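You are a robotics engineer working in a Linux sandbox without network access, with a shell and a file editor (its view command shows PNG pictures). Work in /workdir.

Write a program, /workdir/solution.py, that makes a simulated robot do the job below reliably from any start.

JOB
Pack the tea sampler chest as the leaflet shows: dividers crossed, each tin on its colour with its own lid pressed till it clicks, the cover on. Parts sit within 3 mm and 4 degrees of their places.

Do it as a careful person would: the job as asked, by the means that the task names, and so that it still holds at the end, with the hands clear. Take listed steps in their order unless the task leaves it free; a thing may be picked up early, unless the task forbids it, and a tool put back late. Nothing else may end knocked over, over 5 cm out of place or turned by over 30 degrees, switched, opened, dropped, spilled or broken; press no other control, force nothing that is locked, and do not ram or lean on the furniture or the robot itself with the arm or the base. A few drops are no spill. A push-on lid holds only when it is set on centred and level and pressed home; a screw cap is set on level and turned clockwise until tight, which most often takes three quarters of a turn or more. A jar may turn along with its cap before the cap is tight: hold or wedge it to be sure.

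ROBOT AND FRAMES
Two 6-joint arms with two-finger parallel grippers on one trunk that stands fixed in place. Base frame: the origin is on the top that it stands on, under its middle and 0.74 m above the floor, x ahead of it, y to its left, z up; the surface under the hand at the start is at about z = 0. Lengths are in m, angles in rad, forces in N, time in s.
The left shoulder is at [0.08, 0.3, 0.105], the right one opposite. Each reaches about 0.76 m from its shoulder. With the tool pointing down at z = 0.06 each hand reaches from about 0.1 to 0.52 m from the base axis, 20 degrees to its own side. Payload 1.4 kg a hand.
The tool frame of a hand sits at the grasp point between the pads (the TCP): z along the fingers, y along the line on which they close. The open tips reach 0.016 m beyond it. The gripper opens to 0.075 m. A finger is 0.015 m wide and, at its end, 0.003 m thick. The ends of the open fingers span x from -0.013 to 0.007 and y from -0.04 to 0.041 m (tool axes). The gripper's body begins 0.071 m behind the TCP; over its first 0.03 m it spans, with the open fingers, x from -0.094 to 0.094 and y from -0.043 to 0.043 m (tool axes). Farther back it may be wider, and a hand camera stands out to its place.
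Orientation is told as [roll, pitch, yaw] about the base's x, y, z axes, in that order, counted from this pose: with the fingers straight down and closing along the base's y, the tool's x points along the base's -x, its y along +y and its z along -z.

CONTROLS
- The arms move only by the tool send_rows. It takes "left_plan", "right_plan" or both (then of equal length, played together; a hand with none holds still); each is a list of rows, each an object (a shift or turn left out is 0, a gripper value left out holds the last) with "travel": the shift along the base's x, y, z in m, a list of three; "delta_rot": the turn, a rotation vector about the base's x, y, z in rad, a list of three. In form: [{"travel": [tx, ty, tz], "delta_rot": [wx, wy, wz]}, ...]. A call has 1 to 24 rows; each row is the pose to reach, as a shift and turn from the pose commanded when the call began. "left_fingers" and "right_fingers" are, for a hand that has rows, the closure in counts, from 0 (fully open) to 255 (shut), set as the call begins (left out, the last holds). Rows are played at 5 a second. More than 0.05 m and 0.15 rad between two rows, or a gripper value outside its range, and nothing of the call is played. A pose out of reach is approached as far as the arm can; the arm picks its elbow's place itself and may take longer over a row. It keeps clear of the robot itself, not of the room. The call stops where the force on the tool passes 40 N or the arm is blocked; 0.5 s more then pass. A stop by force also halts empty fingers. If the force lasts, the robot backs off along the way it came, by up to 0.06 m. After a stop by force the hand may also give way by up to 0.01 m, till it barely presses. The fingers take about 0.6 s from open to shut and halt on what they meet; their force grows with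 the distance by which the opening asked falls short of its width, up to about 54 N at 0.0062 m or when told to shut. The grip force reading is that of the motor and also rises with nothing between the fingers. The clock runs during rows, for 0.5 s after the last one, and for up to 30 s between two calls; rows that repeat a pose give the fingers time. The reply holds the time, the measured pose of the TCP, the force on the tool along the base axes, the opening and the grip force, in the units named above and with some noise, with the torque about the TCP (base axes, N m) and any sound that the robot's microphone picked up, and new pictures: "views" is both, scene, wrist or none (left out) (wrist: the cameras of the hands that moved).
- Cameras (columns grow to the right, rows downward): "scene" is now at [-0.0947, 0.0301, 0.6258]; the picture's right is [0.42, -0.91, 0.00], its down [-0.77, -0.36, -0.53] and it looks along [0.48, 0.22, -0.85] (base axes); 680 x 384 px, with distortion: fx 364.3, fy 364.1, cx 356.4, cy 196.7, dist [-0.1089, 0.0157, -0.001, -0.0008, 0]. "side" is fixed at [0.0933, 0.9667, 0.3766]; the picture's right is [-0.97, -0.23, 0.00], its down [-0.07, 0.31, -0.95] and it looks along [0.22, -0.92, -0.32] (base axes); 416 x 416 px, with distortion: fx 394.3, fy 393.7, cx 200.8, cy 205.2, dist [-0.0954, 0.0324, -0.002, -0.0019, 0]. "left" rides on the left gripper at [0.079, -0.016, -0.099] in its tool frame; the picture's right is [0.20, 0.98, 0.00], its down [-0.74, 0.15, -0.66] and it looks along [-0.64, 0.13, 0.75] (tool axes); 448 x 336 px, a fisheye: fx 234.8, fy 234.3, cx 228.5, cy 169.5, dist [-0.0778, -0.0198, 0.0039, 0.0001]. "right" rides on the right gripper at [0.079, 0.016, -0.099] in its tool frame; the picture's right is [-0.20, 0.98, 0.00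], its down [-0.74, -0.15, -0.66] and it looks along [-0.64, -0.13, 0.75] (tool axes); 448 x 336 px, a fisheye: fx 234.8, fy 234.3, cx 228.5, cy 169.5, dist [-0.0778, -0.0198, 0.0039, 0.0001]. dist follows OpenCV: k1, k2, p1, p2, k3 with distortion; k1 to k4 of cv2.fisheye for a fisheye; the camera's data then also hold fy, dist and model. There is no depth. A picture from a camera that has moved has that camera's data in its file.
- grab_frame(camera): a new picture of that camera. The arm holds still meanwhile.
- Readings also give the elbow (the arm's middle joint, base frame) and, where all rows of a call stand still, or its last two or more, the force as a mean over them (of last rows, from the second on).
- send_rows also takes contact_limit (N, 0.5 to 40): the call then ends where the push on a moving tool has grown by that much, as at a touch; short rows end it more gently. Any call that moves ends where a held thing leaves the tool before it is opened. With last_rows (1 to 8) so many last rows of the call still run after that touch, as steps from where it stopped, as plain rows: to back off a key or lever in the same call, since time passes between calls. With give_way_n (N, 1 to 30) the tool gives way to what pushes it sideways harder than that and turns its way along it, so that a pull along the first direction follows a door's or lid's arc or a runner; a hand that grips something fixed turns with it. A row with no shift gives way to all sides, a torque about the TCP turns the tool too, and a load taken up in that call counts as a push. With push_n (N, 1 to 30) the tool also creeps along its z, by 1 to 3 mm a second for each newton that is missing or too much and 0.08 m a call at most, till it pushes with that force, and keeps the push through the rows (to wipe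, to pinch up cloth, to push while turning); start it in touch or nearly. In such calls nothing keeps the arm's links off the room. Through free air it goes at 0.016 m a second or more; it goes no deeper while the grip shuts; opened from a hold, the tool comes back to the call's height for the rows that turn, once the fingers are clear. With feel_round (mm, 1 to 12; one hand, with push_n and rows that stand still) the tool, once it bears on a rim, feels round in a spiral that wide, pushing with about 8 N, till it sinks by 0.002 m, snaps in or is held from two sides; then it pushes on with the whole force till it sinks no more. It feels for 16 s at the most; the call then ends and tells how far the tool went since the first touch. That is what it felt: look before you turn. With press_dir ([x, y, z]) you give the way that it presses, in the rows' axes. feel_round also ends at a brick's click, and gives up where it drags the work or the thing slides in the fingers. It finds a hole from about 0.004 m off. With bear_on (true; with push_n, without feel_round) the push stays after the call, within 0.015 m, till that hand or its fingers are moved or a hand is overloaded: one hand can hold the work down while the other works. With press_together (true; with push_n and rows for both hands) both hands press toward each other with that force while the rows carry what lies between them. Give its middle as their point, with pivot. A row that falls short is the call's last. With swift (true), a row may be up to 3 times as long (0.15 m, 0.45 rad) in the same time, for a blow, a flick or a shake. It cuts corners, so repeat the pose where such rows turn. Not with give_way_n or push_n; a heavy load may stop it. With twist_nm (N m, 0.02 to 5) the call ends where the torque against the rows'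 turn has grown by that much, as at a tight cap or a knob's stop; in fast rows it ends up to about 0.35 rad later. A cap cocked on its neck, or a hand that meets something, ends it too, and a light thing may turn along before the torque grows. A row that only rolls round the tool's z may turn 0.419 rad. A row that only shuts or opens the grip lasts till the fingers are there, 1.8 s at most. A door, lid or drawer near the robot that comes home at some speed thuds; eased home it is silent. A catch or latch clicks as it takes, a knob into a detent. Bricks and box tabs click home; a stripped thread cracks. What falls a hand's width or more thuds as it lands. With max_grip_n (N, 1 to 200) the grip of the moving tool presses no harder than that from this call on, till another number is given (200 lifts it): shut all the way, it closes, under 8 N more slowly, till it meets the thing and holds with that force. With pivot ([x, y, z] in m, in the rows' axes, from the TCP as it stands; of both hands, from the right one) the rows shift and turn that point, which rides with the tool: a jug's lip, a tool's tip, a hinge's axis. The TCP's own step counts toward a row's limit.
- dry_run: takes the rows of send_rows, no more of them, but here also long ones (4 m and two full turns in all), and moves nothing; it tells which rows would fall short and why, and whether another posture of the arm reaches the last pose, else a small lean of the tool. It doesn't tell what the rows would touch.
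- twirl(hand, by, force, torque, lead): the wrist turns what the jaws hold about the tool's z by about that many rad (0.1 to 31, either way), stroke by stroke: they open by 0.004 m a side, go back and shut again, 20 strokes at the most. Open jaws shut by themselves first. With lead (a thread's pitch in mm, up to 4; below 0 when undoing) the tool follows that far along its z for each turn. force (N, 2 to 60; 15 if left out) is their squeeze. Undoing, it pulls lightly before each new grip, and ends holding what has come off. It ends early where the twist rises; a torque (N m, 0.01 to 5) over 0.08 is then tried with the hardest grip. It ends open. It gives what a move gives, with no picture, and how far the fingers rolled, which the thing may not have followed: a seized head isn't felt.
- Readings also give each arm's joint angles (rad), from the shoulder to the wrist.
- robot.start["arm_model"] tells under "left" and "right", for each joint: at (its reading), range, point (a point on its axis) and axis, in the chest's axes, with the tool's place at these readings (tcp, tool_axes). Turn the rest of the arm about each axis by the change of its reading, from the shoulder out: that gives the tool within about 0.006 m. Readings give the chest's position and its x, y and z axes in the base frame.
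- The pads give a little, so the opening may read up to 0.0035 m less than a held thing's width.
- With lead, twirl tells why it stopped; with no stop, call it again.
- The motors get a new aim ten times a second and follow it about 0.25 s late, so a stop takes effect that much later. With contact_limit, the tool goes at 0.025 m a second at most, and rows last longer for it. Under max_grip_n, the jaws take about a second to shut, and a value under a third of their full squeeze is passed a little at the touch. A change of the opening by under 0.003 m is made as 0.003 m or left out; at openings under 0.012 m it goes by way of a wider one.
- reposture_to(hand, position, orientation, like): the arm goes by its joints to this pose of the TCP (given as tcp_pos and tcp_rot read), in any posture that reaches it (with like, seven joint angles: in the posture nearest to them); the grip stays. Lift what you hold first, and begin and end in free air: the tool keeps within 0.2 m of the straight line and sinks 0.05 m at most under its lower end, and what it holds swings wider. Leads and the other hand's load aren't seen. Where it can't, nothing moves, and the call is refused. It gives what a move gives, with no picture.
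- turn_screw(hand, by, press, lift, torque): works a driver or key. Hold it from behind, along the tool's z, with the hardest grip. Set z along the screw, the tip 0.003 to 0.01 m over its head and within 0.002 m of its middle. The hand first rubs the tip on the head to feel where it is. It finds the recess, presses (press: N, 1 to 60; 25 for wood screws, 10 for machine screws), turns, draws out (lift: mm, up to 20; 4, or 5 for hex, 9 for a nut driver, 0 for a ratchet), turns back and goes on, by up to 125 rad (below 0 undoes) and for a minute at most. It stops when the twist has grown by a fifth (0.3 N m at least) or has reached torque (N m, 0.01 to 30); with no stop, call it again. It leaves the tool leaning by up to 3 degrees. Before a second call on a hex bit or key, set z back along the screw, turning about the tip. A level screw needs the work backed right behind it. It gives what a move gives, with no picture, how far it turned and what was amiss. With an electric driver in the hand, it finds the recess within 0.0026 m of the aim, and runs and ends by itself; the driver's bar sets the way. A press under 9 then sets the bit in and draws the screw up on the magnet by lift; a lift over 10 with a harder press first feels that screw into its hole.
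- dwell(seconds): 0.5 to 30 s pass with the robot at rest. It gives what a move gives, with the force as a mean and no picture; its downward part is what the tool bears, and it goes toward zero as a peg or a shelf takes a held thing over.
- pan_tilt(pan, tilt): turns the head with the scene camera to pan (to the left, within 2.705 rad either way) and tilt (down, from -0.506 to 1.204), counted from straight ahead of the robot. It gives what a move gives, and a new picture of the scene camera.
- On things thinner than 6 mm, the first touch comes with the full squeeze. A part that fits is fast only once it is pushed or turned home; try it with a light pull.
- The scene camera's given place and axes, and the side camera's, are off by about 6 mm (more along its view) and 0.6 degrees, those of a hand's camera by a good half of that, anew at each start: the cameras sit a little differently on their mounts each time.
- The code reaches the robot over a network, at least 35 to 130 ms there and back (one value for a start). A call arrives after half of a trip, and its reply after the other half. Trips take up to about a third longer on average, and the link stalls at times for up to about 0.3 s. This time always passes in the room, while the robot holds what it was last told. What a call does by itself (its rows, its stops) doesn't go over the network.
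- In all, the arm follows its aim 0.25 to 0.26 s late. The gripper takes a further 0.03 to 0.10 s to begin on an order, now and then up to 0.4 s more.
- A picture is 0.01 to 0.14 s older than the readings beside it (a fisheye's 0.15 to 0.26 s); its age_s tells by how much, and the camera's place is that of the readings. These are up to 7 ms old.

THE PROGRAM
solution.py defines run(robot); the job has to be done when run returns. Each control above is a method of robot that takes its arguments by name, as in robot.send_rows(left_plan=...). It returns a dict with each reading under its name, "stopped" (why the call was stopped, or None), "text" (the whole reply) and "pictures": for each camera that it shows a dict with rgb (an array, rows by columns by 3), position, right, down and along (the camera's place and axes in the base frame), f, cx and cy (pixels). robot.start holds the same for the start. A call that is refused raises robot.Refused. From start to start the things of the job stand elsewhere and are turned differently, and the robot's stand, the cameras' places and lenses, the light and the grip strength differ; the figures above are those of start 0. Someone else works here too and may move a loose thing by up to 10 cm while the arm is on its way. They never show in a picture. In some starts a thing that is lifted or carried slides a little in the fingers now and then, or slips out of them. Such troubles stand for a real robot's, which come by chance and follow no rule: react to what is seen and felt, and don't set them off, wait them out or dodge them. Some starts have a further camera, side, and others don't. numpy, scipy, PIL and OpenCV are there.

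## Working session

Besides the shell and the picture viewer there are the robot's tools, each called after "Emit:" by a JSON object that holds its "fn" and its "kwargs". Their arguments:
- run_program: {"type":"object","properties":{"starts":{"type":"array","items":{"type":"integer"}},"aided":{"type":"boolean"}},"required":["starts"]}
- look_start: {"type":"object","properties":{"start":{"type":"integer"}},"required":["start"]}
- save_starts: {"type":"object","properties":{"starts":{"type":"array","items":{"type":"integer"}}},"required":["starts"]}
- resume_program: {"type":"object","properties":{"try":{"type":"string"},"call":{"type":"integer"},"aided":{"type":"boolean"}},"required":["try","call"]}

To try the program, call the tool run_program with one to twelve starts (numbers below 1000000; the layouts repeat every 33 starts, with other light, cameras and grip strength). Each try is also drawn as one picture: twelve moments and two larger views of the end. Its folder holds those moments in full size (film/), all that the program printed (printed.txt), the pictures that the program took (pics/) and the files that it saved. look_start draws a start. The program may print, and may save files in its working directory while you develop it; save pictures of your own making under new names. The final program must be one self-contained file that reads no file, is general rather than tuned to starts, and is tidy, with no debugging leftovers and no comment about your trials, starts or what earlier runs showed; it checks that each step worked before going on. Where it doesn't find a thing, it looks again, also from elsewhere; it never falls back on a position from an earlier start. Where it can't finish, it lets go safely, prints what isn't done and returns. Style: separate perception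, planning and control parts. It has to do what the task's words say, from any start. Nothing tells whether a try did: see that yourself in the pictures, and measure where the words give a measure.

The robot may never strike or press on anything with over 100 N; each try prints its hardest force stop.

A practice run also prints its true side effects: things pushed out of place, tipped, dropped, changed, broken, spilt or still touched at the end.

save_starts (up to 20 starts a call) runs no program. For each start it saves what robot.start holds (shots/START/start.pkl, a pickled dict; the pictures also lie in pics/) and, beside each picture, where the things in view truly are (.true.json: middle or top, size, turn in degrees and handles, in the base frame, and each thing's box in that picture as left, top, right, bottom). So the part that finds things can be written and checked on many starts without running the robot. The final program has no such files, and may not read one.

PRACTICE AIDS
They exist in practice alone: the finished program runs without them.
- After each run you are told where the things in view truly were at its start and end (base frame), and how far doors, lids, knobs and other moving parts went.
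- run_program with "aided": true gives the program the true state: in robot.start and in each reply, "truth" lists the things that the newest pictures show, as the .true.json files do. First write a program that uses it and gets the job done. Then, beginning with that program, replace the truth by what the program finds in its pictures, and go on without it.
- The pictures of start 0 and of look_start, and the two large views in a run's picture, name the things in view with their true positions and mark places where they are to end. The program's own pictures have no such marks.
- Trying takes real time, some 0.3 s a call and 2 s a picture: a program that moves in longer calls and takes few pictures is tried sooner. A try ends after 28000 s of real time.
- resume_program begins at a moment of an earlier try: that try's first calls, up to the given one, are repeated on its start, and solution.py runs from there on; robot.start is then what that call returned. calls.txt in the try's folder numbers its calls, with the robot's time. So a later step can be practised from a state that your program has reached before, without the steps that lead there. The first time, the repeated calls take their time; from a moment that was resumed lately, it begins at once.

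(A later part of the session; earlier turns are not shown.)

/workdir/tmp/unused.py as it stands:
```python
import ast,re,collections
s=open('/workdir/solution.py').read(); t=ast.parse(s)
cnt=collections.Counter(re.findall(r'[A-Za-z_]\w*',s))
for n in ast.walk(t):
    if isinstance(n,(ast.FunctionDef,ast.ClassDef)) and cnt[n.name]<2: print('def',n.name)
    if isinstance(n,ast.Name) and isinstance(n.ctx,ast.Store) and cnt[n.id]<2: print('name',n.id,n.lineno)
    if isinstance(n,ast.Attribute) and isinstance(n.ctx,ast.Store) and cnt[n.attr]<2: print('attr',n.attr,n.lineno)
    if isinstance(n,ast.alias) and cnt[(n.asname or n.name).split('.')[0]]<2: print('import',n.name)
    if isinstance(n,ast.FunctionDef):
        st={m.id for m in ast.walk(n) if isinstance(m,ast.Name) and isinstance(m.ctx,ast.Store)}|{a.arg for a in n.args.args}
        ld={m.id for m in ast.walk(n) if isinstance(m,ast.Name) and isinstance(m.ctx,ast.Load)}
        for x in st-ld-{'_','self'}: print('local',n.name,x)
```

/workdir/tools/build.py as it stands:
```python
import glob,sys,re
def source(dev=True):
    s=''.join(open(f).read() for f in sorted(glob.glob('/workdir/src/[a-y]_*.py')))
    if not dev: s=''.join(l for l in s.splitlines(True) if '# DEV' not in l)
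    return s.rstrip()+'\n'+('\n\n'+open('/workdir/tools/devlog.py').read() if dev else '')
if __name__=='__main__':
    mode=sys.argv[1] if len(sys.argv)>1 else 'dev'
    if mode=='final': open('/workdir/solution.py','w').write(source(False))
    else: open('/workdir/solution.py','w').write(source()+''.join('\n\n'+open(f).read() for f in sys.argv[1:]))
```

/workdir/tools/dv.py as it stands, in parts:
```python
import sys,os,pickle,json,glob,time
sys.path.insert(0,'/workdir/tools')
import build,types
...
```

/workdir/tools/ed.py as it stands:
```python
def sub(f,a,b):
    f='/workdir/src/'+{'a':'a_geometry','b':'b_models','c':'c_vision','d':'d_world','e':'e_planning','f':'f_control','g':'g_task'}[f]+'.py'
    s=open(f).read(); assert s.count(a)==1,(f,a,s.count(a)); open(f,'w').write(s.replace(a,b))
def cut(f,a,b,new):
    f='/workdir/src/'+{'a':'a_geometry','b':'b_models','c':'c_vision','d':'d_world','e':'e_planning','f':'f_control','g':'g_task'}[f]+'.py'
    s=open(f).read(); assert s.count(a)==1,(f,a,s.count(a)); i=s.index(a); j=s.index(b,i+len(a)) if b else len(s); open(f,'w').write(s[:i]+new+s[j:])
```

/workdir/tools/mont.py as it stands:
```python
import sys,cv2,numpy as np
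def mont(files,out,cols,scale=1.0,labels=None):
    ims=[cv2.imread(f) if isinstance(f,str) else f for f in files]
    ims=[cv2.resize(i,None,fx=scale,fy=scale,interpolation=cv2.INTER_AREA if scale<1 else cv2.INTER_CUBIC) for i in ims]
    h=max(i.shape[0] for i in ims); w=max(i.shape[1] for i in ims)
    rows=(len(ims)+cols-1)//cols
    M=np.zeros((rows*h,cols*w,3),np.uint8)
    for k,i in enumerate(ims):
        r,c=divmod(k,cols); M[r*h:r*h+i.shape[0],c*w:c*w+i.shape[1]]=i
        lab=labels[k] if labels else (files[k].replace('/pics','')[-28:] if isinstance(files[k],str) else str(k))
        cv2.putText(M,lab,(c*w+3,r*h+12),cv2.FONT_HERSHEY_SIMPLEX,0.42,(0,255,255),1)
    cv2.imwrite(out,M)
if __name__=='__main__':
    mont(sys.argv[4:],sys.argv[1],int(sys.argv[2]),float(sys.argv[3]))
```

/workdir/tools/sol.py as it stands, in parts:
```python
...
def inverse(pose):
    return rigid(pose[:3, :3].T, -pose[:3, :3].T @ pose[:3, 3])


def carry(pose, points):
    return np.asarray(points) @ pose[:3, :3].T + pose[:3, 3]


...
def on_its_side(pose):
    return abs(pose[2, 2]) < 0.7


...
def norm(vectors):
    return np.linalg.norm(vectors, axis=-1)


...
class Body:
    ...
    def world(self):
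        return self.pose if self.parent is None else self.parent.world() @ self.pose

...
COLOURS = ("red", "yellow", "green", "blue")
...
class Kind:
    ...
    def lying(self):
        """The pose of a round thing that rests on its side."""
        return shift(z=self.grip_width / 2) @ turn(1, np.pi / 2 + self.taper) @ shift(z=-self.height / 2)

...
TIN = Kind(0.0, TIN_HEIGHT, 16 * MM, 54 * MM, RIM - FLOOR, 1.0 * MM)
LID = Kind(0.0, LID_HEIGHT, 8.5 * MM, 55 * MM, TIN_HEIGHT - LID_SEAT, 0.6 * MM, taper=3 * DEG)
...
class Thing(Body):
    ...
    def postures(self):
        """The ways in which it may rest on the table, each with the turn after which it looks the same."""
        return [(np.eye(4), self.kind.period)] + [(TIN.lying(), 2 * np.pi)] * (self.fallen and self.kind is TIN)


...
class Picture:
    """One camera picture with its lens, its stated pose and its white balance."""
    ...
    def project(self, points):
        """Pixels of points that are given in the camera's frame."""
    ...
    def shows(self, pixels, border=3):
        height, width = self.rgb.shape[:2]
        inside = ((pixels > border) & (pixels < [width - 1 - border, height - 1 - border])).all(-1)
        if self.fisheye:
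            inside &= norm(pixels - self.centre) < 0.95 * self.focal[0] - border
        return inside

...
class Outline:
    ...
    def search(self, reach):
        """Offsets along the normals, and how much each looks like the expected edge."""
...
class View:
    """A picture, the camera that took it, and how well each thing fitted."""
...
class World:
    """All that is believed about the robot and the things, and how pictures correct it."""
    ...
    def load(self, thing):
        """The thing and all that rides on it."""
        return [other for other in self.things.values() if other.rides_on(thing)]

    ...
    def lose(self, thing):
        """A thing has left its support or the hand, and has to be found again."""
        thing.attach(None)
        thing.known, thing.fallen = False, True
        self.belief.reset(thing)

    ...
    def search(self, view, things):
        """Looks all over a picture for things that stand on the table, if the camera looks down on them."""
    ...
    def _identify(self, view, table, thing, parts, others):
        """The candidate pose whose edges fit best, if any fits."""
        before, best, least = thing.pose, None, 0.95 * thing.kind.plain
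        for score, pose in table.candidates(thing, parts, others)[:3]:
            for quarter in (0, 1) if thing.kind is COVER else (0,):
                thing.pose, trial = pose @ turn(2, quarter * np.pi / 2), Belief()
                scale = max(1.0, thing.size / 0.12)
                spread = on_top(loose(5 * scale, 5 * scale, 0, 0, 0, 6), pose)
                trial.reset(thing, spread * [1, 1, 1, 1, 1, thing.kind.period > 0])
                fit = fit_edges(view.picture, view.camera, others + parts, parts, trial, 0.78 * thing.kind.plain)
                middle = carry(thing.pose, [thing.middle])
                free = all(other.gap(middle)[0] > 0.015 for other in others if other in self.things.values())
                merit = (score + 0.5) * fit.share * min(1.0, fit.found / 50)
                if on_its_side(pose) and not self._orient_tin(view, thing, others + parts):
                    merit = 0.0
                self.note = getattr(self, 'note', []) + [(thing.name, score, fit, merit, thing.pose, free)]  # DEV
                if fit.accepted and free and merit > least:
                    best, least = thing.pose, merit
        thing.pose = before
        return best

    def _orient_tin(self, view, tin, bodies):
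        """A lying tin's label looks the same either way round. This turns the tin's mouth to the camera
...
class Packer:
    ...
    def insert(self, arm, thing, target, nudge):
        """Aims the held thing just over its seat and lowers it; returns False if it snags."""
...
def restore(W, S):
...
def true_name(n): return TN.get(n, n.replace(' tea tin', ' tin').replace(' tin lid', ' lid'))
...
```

View /workdir/tmp/m.png

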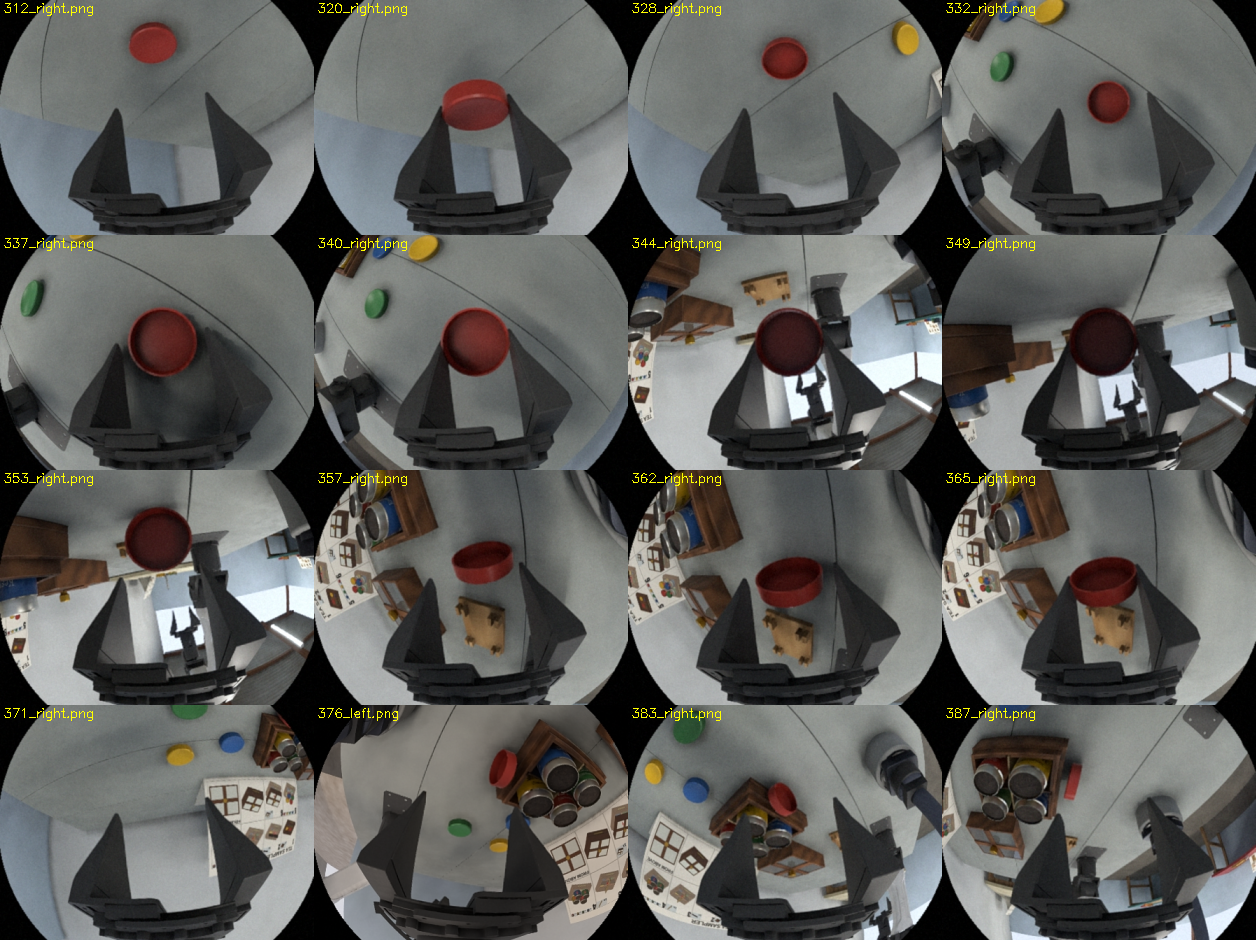

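```bash
cd /workdir && cat > tmp/e12.py <<'EOF'
import sys; sys.path.insert(0,'/workdir/tools')
from ed import *
sub('b','''        return [(np.eye(4), self.kind.period)] + [(TIN.lying(), 2 * np.pi)] * (self.fallen and self.kind is TIN)
''','''        may_lie = self.fallen and self.kind in (TIN, LID)
        return [(np.eye(4), self.kind.period)] + [(self.kind.lying(), 2 * np.pi)] * may_lie
''')
sub('d','''                if on_its_side(pose) and not self._orient_tin(view, thing, others + parts):
                    merit = 0.0
''','''                if on_its_side(pose) and thing.kind is TIN:
                    merit *= self._orient_tin(view, thing, others + parts)
                elif on_its_side(pose):
                    # From afar, a lid that lies flat can look like one on its edge.
                    merit *= 0.85 * (norm(middle - view.camera.world()[:3, 3])[0] < 0.3)
''')
EOF
python3 tmp/e12.py; cat > tmp/h9.py <<'EOF'
import sys; sys.path.insert(0,'/workdir/tools')
from dv import *
rng=np.random.default_rng(0); res={}
for pat in sys.argv[1:]:
  for d in sorted(glob.glob('/workdir/runs/'+pat)):
    if not os.path.exists(d+'/log.pkl'): continue
    L=pickle.load(open(d+'/log.pkl','rb')); W=World(L['start'])
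    for i,(name,shot,b,call,a) in enumerate(L['looks']):
        if name=='scene' or call==0: continue
        tr=L['calls'][call-1][2].get('truth'); tr=tr if isinstance(tr,list) else (tr or {}).get('things',[]); T={true_name(t['name']):t for t in tr}
        for c in COLOURS:
            restore(W,a); t=W.things[c+' lid']; cam=W.limbs[name].camera
            if t.parent is not None or t.name not in T or not t.known: continue
            tilt=T[t.name].get('tilt') or 0; cls='edge' if 60<tilt<120 else 'over' if tilt>120 else 'up'
            p=np.array(T[t.name]['centre']); dist=norm(p-cam.world()[:3,3])
            if dist>.3 or p[2]>.035 or rng.random()>{'up':.04,'over':.3,'edge':1}[cls]: continue
            pic=Picture(shot)
            if not pic.shows(pic.project(carry(inverse(cam.world()),p)),25) or cam.world()[2,3]<.035: continue
            W.lose(t); W.note=[]; W.search(View(pic,cam),[t])
            got='none' if not t.known else ('edge' if on_its_side(t.pose) else 'flat')+('' if norm(carry(t.world(),t.middle)-p)<.015 else '!')
            res[cls,got]=res.get((cls,got),0)+1
            if got!=('edge' if cls=='edge' else 'flat'): print(d[-12:],i,c,cls,got,'%.2f'%dist,['%s %.2f %d/%d %.2f'%('E' if on_its_side(n[4]) else 'F',n[1],n[2].found,n[2].expected,n[3]) for n in W.note],flush=True)
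print(res)
EOF
(timeout 550 python3 tmp/h9.py '053_*' > tmp/pa.txt 2>&1 &); timeout 550 python3 tmp/h9.py '054_*' > tmp/pb.txt 2>&1; sleep 15; cat tmp/pa.txt tmp/pb.txt
```

```text
s/053_start1 129 blue edge none 0.14 ['E 0.46 33/92 0.19', 'F 0.40 28/97 0.15', 'E 0.36 12/86 0.02']
s/053_start1 132 blue edge none 0.14 ['E 0.49 7/92 0.01', 'E 0.48 27/88 0.14', 'E 0.45 7/85 0.00']
/053_start12 103 green over none 0.19 ['F 0.49 44/74 0.52', 'E 0.48 12/94 0.03', 'F 0.47 45/74 0.53']
/053_start12 117 green over none 0.17 ['E 0.73 18/91 0.07', 'E 0.70 26/91 0.15', 'E 0.69 23/92 0.12']
/053_start12 128 green edge none 0.14 ['E 0.35 7/77 0.00', 'F 0.34 14/84 0.04', 'E 0.34 22/107 0.00']
/053_start20 175 blue over none 0.22 ['E 0.69 36/92 0.29', 'E 0.67 34/93 0.25', 'E 0.66 35/94 0.26']
/053_start20 182 blue over none 0.17 ['E 0.52 23/92 0.10', 'E 0.50 18/94 0.06', 'E 0.50 14/91 0.04']
/053_start27 129 green over none 0.16 ['E 0.65 36/93 0.27', 'E 0.63 35/92 0.26', 'E 0.63 31/91 0.20']
/053_start27 132 green over none 0.16 ['E 0.64 16/93 0.05', 'E 0.63 22/91 0.10', 'E 0.62 28/94 0.16']
/053_start27 139 green over none 0.17 ['E 0.62 25/92 0.13', 'E 0.62 29/90 0.18', 'E 0.62 28/92 0.16']
/053_start27 143 green over none 0.14 ['E 0.67 18/81 0.08', 'E 0.66 18/90 0.07', 'E 0.65 22/85 0.11']
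/053_start27 152 green over none 0.16 ['E 0.66 26/92 0.14', 'E 0.66 22/94 0.10', 'E 0.64 31/92 0.20']
/053_start27 181 green over none 0.21 ['E 0.72 32/93 0.23', 'E 0.72 26/91 0.15', 'E 0.68 18/94 0.07']
/053_start27 192 green over none 0.16 ['E 0.66 22/92 0.10', 'E 0.65 33/93 0.23', 'E 0.64 30/93 0.19']
/053_start27 193 green over none 0.14 ['E 0.69 24/93 0.12', 'E 0.68 20/89 0.09', 'E 0.65 26/90 0.15']
/053_start27 232 green over none 0.16 ['E 0.69 21/93 0.10', 'E 0.68 26/93 0.15', 'E 0.63 25/96 0.12']
/053_start27 233 green over none 0.14 ['E 0.69 23/91 0.12', 'E 0.66 24/91 0.12', 'E 0.65 29/92 0.18']
s/053_start5 9 yellow up none 0.22 ['E 0.40 24/93 0.09', 'E 0.39 38/92 0.24', 'E 0.39 29/94 0.14']
s/053_start5 154 yellow over none 0.14 ['E 0.57 22/89 0.10', 'E 0.56 20/94 0.08', 'E 0.53 28/92 0.15']
s/053_start5 166 yellow edge none 0.14 ['E 0.19 32/71 0.17', 'F 0.16 30/96 0.12', 'E 0.15 21/71 0.07']
s/053_start5 174 yellow edge none 0.13 ['F 0.25 14/66 0.04', 'F 0.25 12/62 0.03', 'F 0.24 8/86 0.01']
s/053_start9 113 red edge none 0.14 ['E 0.38 33/93 0.17', 'E 0.35 28/91 0.12', 'E 0.28 9/92 0.01']
s/053_start9 116 red edge none 0.14 ['E 0.41 12/90 0.00', 'E 0.39 7/91 0.00', 'E 0.35 8/102 0.01']
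s/053_start9 127 red up none 0.13 ['E 0.69 17/92 0.06', 'E 0.66 24/91 0.13', 'E 0.66 23/90 0.12']
{('up', 'flat'): 3, ('over', 'flat'): 3, ('edge', 'none'): 7, ('edge', 'edge'): 7, ('over', 'none'): 15, ('up', 'none'): 2}
/054_start16 103 blue up none 0.28 ['E 0.69 20/55 0.15', 'E 0.63 18/49 0.13', 'E 0.62 18/55 0.11']
/054_start16 155 blue up none 0.22 []
/054_start20 134 green up none 0.15 ['E 0.52 10/75 0.02', 'E 0.51 15/74 0.05', 'E 0.49 9/80 0.02']
/054_start20 159 blue over none 0.19 ['E 0.59 30/94 0.18', 'E 0.59 33/91 0.22', 'E 0.57 34/92 0.23']
/054_start20 184 blue edge none 0.14 ['E 0.35 63/91 0.50', 'E 0.34 49/91 0.38', 'E 0.27 19/89 0.05']
/054_start20 185 blue edge none 0.14 ['E 0.37 36/90 0.21', 'E 0.31 16/90 0.04', 'E 0.26 16/90 0.04']
/054_start20 193 blue over none 0.19 ['E 0.59 35/92 0.25', 'E 0.58 37/94 0.27', 'E 0.57 24/92 0.11']
/054_start20 195 blue over none 0.18 ['E 0.51 23/84 0.11', 'E 0.50 25/89 0.12', 'E 0.50 21/92 0.08']
/054_start20 196 blue over none 0.15 ['E 0.40 6/91 0.01', 'E 0.38 8/88 0.01', 'E 0.37 8/89 0.01']
/054_start20 205 blue over none 0.19 ['E 0.58 37/92 0.27', 'E 0.55 36/91 0.26', 'E 0.53 33/93 0.20']
/054_start22 105 green over none 0.13 ['E 0.62 11/92 0.02', 'E 0.59 13/93 0.03', 'E 0.59 11/91 0.02']
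/054_start22 109 green over none 0.20 ['E 0.80 28/91 0.19', 'E 0.79 34/95 0.27', 'E 0.79 24/94 0.13']
/054_start22 112 green over none 0.14 ['E 0.45 8/90 0.01', 'E 0.45 10/91 0.02', 'E 0.44 13/89 0.03']
/054_start22 119 green edge none 0.17 ['E 0.59 44/87 0.41', 'E 0.54 48/88 0.46', 'E 0.54 44/87 0.39']
/054_start27 97 green up none 0.14 ['E 0.57 5/90 0.01', 'E 0.53 7/89 0.01', 'E 0.50 8/94 0.01']
/054_start27 101 blue up none 0.28 []
/054_start27 130 green up none 0.15 ['E 0.83 23/92 0.13', 'E 0.79 36/92 0.31', 'E 0.79 19/92 0.09']
s/054_start3 108 green over none 0.15 ['E 0.41 7/79 0.01', 'E 0.39 13/81 0.03', 'E 0.39 11/79 0.02']
s/054_start3 115 green edge none 0.13 ['E 0.39 24/91 0.10', 'F 0.31 21/97 0.07', 'E 0.30 14/92 0.03']
s/054_start3 118 green edge none 0.14 ['E 0.16 0/107 0.00', 'E 0.15 0/107 0.00', 'F 0.12 0/74 0.00']
/054_start30 118 yellow over none 0.19 ['E 0.79 40/91 0.38', 'E 0.79 38/93 0.34', 'E 0.77 32/92 0.24']
/054_start30 121 yellow over none 0.14 ['E 0.54 16/91 0.05', 'E 0.53 11/83 0.03', 'E 0.52 14/83 0.04']
/054_start30 141 yellow edge none 0.13 ['F 0.24 9/88 0.01', 'F 0.22 7/74 0.01', 'F 0.16 8/74 0.01']
{('up', 'flat'): 9, ('up', 'none'): 6, ('over', 'none'): 11, ('edge', 'edge'): 17, ('edge', 'none'): 6}
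```

```bash
cd /workdir && md5sum solution.py tmp/final_v2.py && wc -l solution.py && python3 -m py_compile solution.py && python3 tmp/unused.py; awk 'length>120' solution.py | wc -l; grep -nE "DEV|truth|pickle|open\(|imwrite|start [0-9]+|trial" solution.py | head; ls runs | tail -15; cat tmp/e12.py
```

```text
1f98f3f4827f2c22e6731f460c9edb67  solution.py
1f98f3f4827f2c22e6731f460c9edb67  tmp/final_v2.py
1942 solution.py
0
1110:                thing.pose, trial = pose @ turn(2, quarter * np.pi / 2), Belief()
1113:                trial.reset(thing, spread * [1, 1, 1, 1, 1, thing.kind.period > 0])
1114:                fit = fit_edges(view.picture, view.camera, others + parts, parts, trial, 0.78 * thing.kind.plain)
054_start3
054_start30
054_start5
055_start139
055_start140
055_start141
055_start142
055_start143
055_start144
055_start145
055_start146
055_start147
055_start148
055_start149
055_start150
import sys; sys.path.insert(0,'/workdir/tools')
from ed import *
sub('b','''        return [(np.eye(4), self.kind.period)] + [(TIN.lying(), 2 * np.pi)] * (self.fallen and self.kind is TIN)
''','''        may_lie = self.fallen and self.kind in (TIN, LID)
        return [(np.eye(4), self.kind.period)] + [(self.kind.lying(), 2 * np.pi)] * may_lie
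''')
sub('d','''                if on_its_side(pose) and not self._orient_tin(view, thing, others + parts):
                    merit = 0.0
''','''                if on_its_side(pose) and thing.kind is TIN:
                    merit *= self._orient_tin(view, thing, others + parts)
                elif on_its_side(pose):
                    # From afar, a lid that lies flat can look like one on its edge.
                    merit *= 0.85 * (norm(middle - view.camera.world()[:3, 3])[0] < 0.3)
''')
```

```bash
cd /workdir && wc -l src/*.py && cat src/d_*.py
```

```text
   247 src/a_geometry.py
   247 src/b_models.py
   389 src/c_vision.py
   277 src/d_world.py
   316 src/e_planning.py
   140 src/f_control.py
   349 src/g_task.py
  1965 total
# ======================================================================================
# Perception: the state of the robot and the things
# ======================================================================================

class Limb:
    """One arm as a chain of nodes. Its foot's place and each joint's zero are unknown, and the pictures
    correct them; joints that bear no weight have some play, which trails the way that they last moved."""

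    ZERO_SPREAD = np.array([10, 10, 10, 35, 35, 35]) * 1e-3
    PLAY = np.array([2.9, 0, 0, 0, 1.5, 1.5]) * 1e-3
    # In the middle of the arm's range, these errors leave the fingertips where they are read.
    MIDDLE = (0, 0.44, -0.27, -0.17, 0, 0)

    def __init__(self, side, belief):
        self.side, self.belief = side, belief
        self.kinematics, self.nominal = Kinematics(side), Kinematics(side)
        self.foot, self.zeros, self.links = self.kinematics.root, [], []
        belief.reset(self.foot, loose(2, 2, 2))
        for offset, axis, solids, spread in zip(Kinematics.LINKS, Kinematics.AXES, link_solids(), self.ZERO_SPREAD):
            self.zeros.append(Body("zero", (), offset, self.links[-1] if self.links else self.foot))
            self.links.append(Body("link", solids, None, self.zeros[-1]))
            belief.reset(self.zeros[-1], spread * np.eye(6)[3 + axis])
        belief.tie([self.foot], self.zeros, -self.nominal.jacobian(self.MIDDLE)[:3])
        mount = camera_mount(side)
        self.tool = Body("palm", palm_solids(mount), Kinematics.FLANGE, self.links[-1])
        self.fingers = [Body("finger", finger_solids(sign), None, self.tool) for sign in (1, -1)]
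        seat = Body("seat", (), shift(*mount[:3, 3]), self.tool)
        self.camera = Body("camera", (), rigid(mount[:3, :3]), seat)
        belief.reset(seat, loose(3, 3, 3, 0.35, 0.35, 0.35))
        self.read, self.command, self.slack, self.width = None, None, np.zeros(6), OPEN_WIDTH

    def follow(self, reading):
        """Takes over a reading; the farther the arm has moved, the less certain its zeros are."""
        pose = rigid(Rotation.from_euler("xyz", reading[self.side + "_tcp_rot"]).as_matrix(),
                     reading[self.side + "_tcp_pos"]) @ TOOL_DOWN
        joints, sign = reading[self.side + "_joint angles"], SIDES[self.side]
        angles = np.array([-sign * joints[0], joints[1], joints[3] - np.pi / 2, joints[4] - np.pi / 2,
                           sign * (joints[5] - np.pi / 2), sign * joints[6]])
        solved = self.nominal.solve(pose)
        if solved is not None and np.abs(solved - angles).max() < 0.01:
            angles = solved
        if self.read is None:
            self.read = self.command = angles
        slack = np.clip(self.slack - (angles - self.read), -self.PLAY, self.PLAY)
        doubts = 0.25 * np.abs(slack - self.slack) + min(0.004, 0.012 * norm(angles - self.read))
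        self.read, self.slack, self.width = angles, slack, reading[self.side + "_width"]
        for zero, link, axis, angle, doubt in zip(self.zeros, self.links, Kinematics.AXES, angles + slack, doubts):
            link.pose = turn(axis, angle)
            self.belief.blur(zero, np.full(6, doubt))
        for finger, sign in zip(self.fingers, (1, -1)):
            finger.pose = shift(0, sign * self.width / 2)

    def offsets(self):
        return np.array([rotvec(zero.pose)[axis] for zero, axis in zip(self.zeros, Kinematics.AXES)])

    def angles(self):
        """The best estimate of the true joint angles."""
        return self.read + self.slack + self.offsets()

    def rests(self):
        return np.abs(self.angles() - REST[self.side]).max() < 0.1

    def bodies(self):
        return self.links[:4] + [self.tool] + self.fingers


@dataclass
class View:
    """A picture, the camera that took it, and how well each thing fitted."""
    picture: Picture
    camera: Body
    fits: dict = field(default_factory=dict)

    def confirms(self, thing):
        return self.fits.get(thing, Fit()).accepted

    def doubts(self, thing):
        fit = self.fits.get(thing, Fit())
        return fit.expected >= 50 and not fit.accepted

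    def refutes(self, thing):
        return self.doubts(thing) and self.fits[thing].share < (0.6 * thing.kind.plain if thing.parent is None else 0.2)


class World:
    """All that is believed about the robot and the things, and how pictures correct it."""

    def __init__(self, reading):
        self.belief = Belief()
        self.limbs = {side: Limb(side, self.belief) for side in SIDES}
        self.mast = Body("mast", mast_solids())
        self.head_camera = Body("head camera", (), None, Body("head"))
        self.belief.reset(self.head_camera, loose(6, 6, 10, 0.6, 0.6, 0.6))
        self.things = make_things()
        self.follow(reading)

    def follow(self, reading):
        for limb in self.limbs.values():
            limb.follow(reading)

    def known(self):
        return [thing for thing in self.things.values() if thing.known]

    def missing(self):
        return [thing for thing in self.things.values() if thing.parent is None and (thing.lost or not thing.known)]

    def misses(self, things):
        return any(thing.lost or not thing.known for thing in things)

    def bodies(self):
        return self.known() + [self.mast] + [body for limb in self.limbs.values() for body in limb.bodies()]

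    def held(self, side):
        return next((thing for thing in self.things.values() if thing.parent is self.limbs[side].tool), None)

    def load(self, thing):
        """The thing and all that rides on it."""
        return [other for other in self.things.values() if other.rides_on(thing)]

    def put(self, thing, parent, pose, spread):
        """Gives a thing a new parent and pose, with the uncertainty that its kind allows."""
        thing.parent, thing.pose, thing.known, thing.lost = parent, pose, True, False
        self.belief.reset(thing, spread * [1, 1, 1, 1, 1, thing.kind.period > 0])

    def grasp(self, thing, side, hold):
        """The fingers have closed on a thing, and have centred it between them."""
        tool = self.limbs[side].tool
        pose = squared(thing, inverse(tool.world()) @ thing.world())
        self.put(thing, tool, shift(y=-(pose @ hold @ PAD)[1, 3]) @ pose, loose(1, 1, 0.7, 1, 1, 1))

    def release(self, thing, target):
        """A thing is let go at a target, on which it comes to rest level."""
        support = target.parent.parent
        if thing.kind is DIVIDER:
            pose, spread = np.eye(4), loose(2, 0.4, 0, 1, 0, 0.4) * (support.kind is BLOCK)
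        elif thing.kind is LID and support is not None:
            pose, spread = shift(z=LID_PROUD), loose(0, 0, 0.6, 0.5, 0.5)
            self.unsettle(support, loose(0.7, 0.7))
        else:
            resting = shift(*difference(thing.world(), target.world())[:2]) @ target.world()
            pose, spread = inverse(target.world()) @ resting, on_top(loose(1, 1, 0, 0, 0, 1), resting)
        self.put(thing, support, target.parent.pose @ target.pose @ pose, spread)

    def click(self, lid):
        """A lid has clicked home, and hides the steel of its tin."""
        label, neck, _ = lid.parent.solids
        lid.clicked, label.ends, neck.material = True, lid.solids[0].material, lid.solids[0].material
        self.put(lid, lid.parent, shift(z=LID_SEAT), loose(0, 0, 0.4, 0.3, 0.3))

    def lose(self, thing):
        """A thing has left its support or the hand, and has to be found again."""
        thing.attach(None)
        thing.known, thing.fallen = False, True
        self.belief.reset(thing)

    def observe(self, name, shot):
        """Fits all that is known to a picture, the most telling things first."""
        view = View(Picture(shot), self.limbs[name].camera if name in SIDES else self.head_camera)
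        bodies, eye = self.bodies(), view.picture.pose[:3, 3]
        if name not in SIDES:
            self.head_camera.parent.pose = view.picture.pose
            self.belief.blur(self.head_camera, loose(0.5, 0.5, 0.5, 0.05, 0.05, 0.05))
        elif self.held(name) is None and self.limbs[name].width > 0.02:
            fit_edges(view.picture, view.camera, bodies, self.limbs[name].fingers, self.belief)
        things = [thing for thing in self.known() if thing in self.belief.poses() and self._telling(thing, name)]
        things.sort(key=lambda thing: norm(thing.world()[:3, 3] - eye) / thing.size)
        for thing in things:
            self.unsettle(thing, loose(0.3, 0.3, 0.1, 0.1, 0.1, 0.15))
            view.fits[thing] = fit_edges(view.picture, view.camera, bodies, [thing], self.belief, thing.kind.plain)
        for thing in things:
            if view.doubts(thing):
                self._refit(view, thing)
            thing.lost = view.refutes(thing) or (thing.lost and not view.confirms(thing))
            lies_flat = thing.parent is None and not on_its_side(thing.pose)
            if thing.kind is LID and thing.fallen and lies_flat and view.confirms(thing):
                self._orient_lid(view, thing, bodies)
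        return view

    def _telling(self, thing, camera):
        """Whether a camera's pictures are fit to place a thing: a lid speaks for its standing tin, the head's
        camera is too far from small held things, and a hand's camera too near to the leaflet."""
        held = any(thing.rides_on(limb.tool) for limb in self.limbs.values())
        if not held and any(other.kind is LID and other.parent is thing for other in self.known()):
            return False
        if camera in SIDES:
            return thing.kind is not LEAFLET
        return thing.kind is COVER or not held

    def unsettle(self, thing, spread):
        """Allows that a thing has shifted by so much. A lid on a tin shifts with the tin, and a held thing
        only along the pads, in whose axes the spread then counts."""
        if isinstance(thing.parent, Thing) and thing.parent.kind is TIN:
            self.unsettle(thing.parent, spread)
        elif any(thing.parent is limb.tool for limb in self.limbs.values()):
            spins = thing.kind is not DIVIDER
            self.belief.blur(thing, spread * [1, 0, 1, spins, 1, spins], inverse(thing.pose) @ PAD)
        else:
            self.belief.blur(thing, spread)

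    def _refit(self, view, thing):
        """Fits a thing again as if it had been pushed; that counts only if it fits much better so."""
        before, least = self.belief.covariance, np.clip(view.fits[thing].share + 0.25, 0.6, 0.8)
        self.unsettle(thing, loose(3, 3, 2, 2, 2, 2))
        view.fits[thing] = fit_edges(view.picture, view.camera, self.bodies(), [thing], self.belief, least)
        if not view.confirms(thing):
            self.belief.covariance = before

    def search(self, view, things):
        """Looks all over a picture for things that stand on the table, if the camera looks down on them."""
        things = [thing for thing in things if view.camera.world()[2, 3] > 1.5 * thing.middle[2] + 0.02]
        table = TableMap(view.picture, view.camera) if things else None
        for thing in things:
            parts = self.load(thing)
            others = [body for body in self.bodies() if body not in parts]
            pose = self._identify(view, table, thing, parts, others)
            if pose is not None:
                self.put(thing, None, pose, on_top(loose(10, 10, 0, 0, 0, 4), pose))
                for part in parts:
                    part.lost = False
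                    if not part.known:
                        self.put(part, part.parent, part.pose, loose(2, 0.4, 0, 1, 0, 0.4))
                view.fits[thing] = fit_edges(view.picture, view.camera, self.bodies(), parts, self.belief, 0.4)

    def _identify(self, view, table, thing, parts, others):
        """The candidate pose whose edges fit best, if any fits."""
        before, best, least = thing.pose, None, 0.95 * thing.kind.plain
        for score, pose in table.candidates(thing, parts, others)[:3]:
            for quarter in (0, 1) if thing.kind is COVER else (0,):
                thing.pose, trial = pose @ turn(2, quarter * np.pi / 2), Belief()
                scale = max(1.0, thing.size / 0.12)
                spread = on_top(loose(5 * scale, 5 * scale, 0, 0, 0, 6), pose)
                trial.reset(thing, spread * [1, 1, 1, 1, 1, thing.kind.period > 0])
                fit = fit_edges(view.picture, view.camera, others + parts, parts, trial, 0.78 * thing.kind.plain)
                middle = carry(thing.pose, [thing.middle])
                free = all(other.gap(middle)[0] > 0.015 for other in others if other in self.things.values())
                merit = (score + 0.5) * fit.share * min(1.0, fit.found / 50)
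                if on_its_side(pose) and thing.kind is TIN:
                    merit *= self._orient_tin(view, thing, others + parts)
                elif on_its_side(pose):
                    # From afar, a lid that lies flat can look like one on its edge.
                    merit *= 0.85 * (norm(middle - view.camera.world()[:3, 3])[0] < 0.3)
                self.note = getattr(self, 'note', []) + [(thing.name, score, fit, merit, thing.pose, free)]  # DEV
                if fit.accepted and free and merit > least:
                    best, least = thing.pose, merit
        thing.pose = before
        return best

    def _orient_tin(self, view, tin, bodies):
        """A lying tin's label looks the same either way round. This turns the tin's mouth to the camera
        if the picture is dark there, else away from it; it returns False if the picture cannot tell."""
        camera, (label, _, mouth) = view.camera.world(), tin.solids
        reverse = shift(z=label.low + label.high) @ turn(0, np.pi)
        facing = unit(carry(inverse(tin.pose), camera[:3, 3]) - tin.middle)[2]
        tin.pose = tin.pose @ reverse if facing < 0 else tin.pose
        points = carry(inverse(camera) @ tin.pose, np.vstack([mouth.wire * [0.3, 0.3, 1], mouth.wire * [0.7, 0.7, 1]]))
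        pixels = view.picture.project(points)
        clear = view.picture.shows(pixels) & (cast_rays(bodies, camera, unit(points))[0] > norm(points) - 5 * MM)
        dark = np.mean(view.picture.tones(view.picture.sample(pixels[None]))[..., 2] < -0.7)
        tin.pose = tin.pose @ reverse if dark < 0.5 else tin.pose
        return abs(facing) > 0.25 and clear.mean() > 0.8 and abs(dark - 0.5) > 0.25

    def _orient_lid(self, view, lid, bodies):
        """A lid's outline is the same either way up. From near by, though, its hollow shows
        as a dark ring between its floor and its rim."""
        camera = view.camera.world()
        sight = carry(lid.world(), lid.middle) + [0, 0, LID_HEIGHT / 2] - camera[:3, 3]
        rings = (sight + np.arange(0, 29, 0.5)[:, None, None] * MM * lid.solids[0].radial) @ camera[:3, :3]
        pixels, owners = view.picture.project(rings), cast_rays(bodies, camera, unit(rings[48]))[2]
        clear = view.picture.shows(pixels).all() and np.mean(owners == bodies.index(lid)) > 0.9
        if clear and norm(sight) < min(0.3, -2.5 * sight[2]):
            floor, wall, rim = np.split(view.picture.sample(pixels).max(-1) + 1, [30, 50])
            hollow = np.median(wall.min(0) / np.minimum(floor.max(0), rim.max(0))) < 0.82
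            say('      hollow', lid.name, round(float(np.median(wall.min(0) / np.minimum(floor.max(0), rim.max(0)))), 2))  # DEV
            if hollow != toppled(lid.pose):
                self.put(lid, None, lid.pose @ LID.overturned(), loose(2, 2))
```

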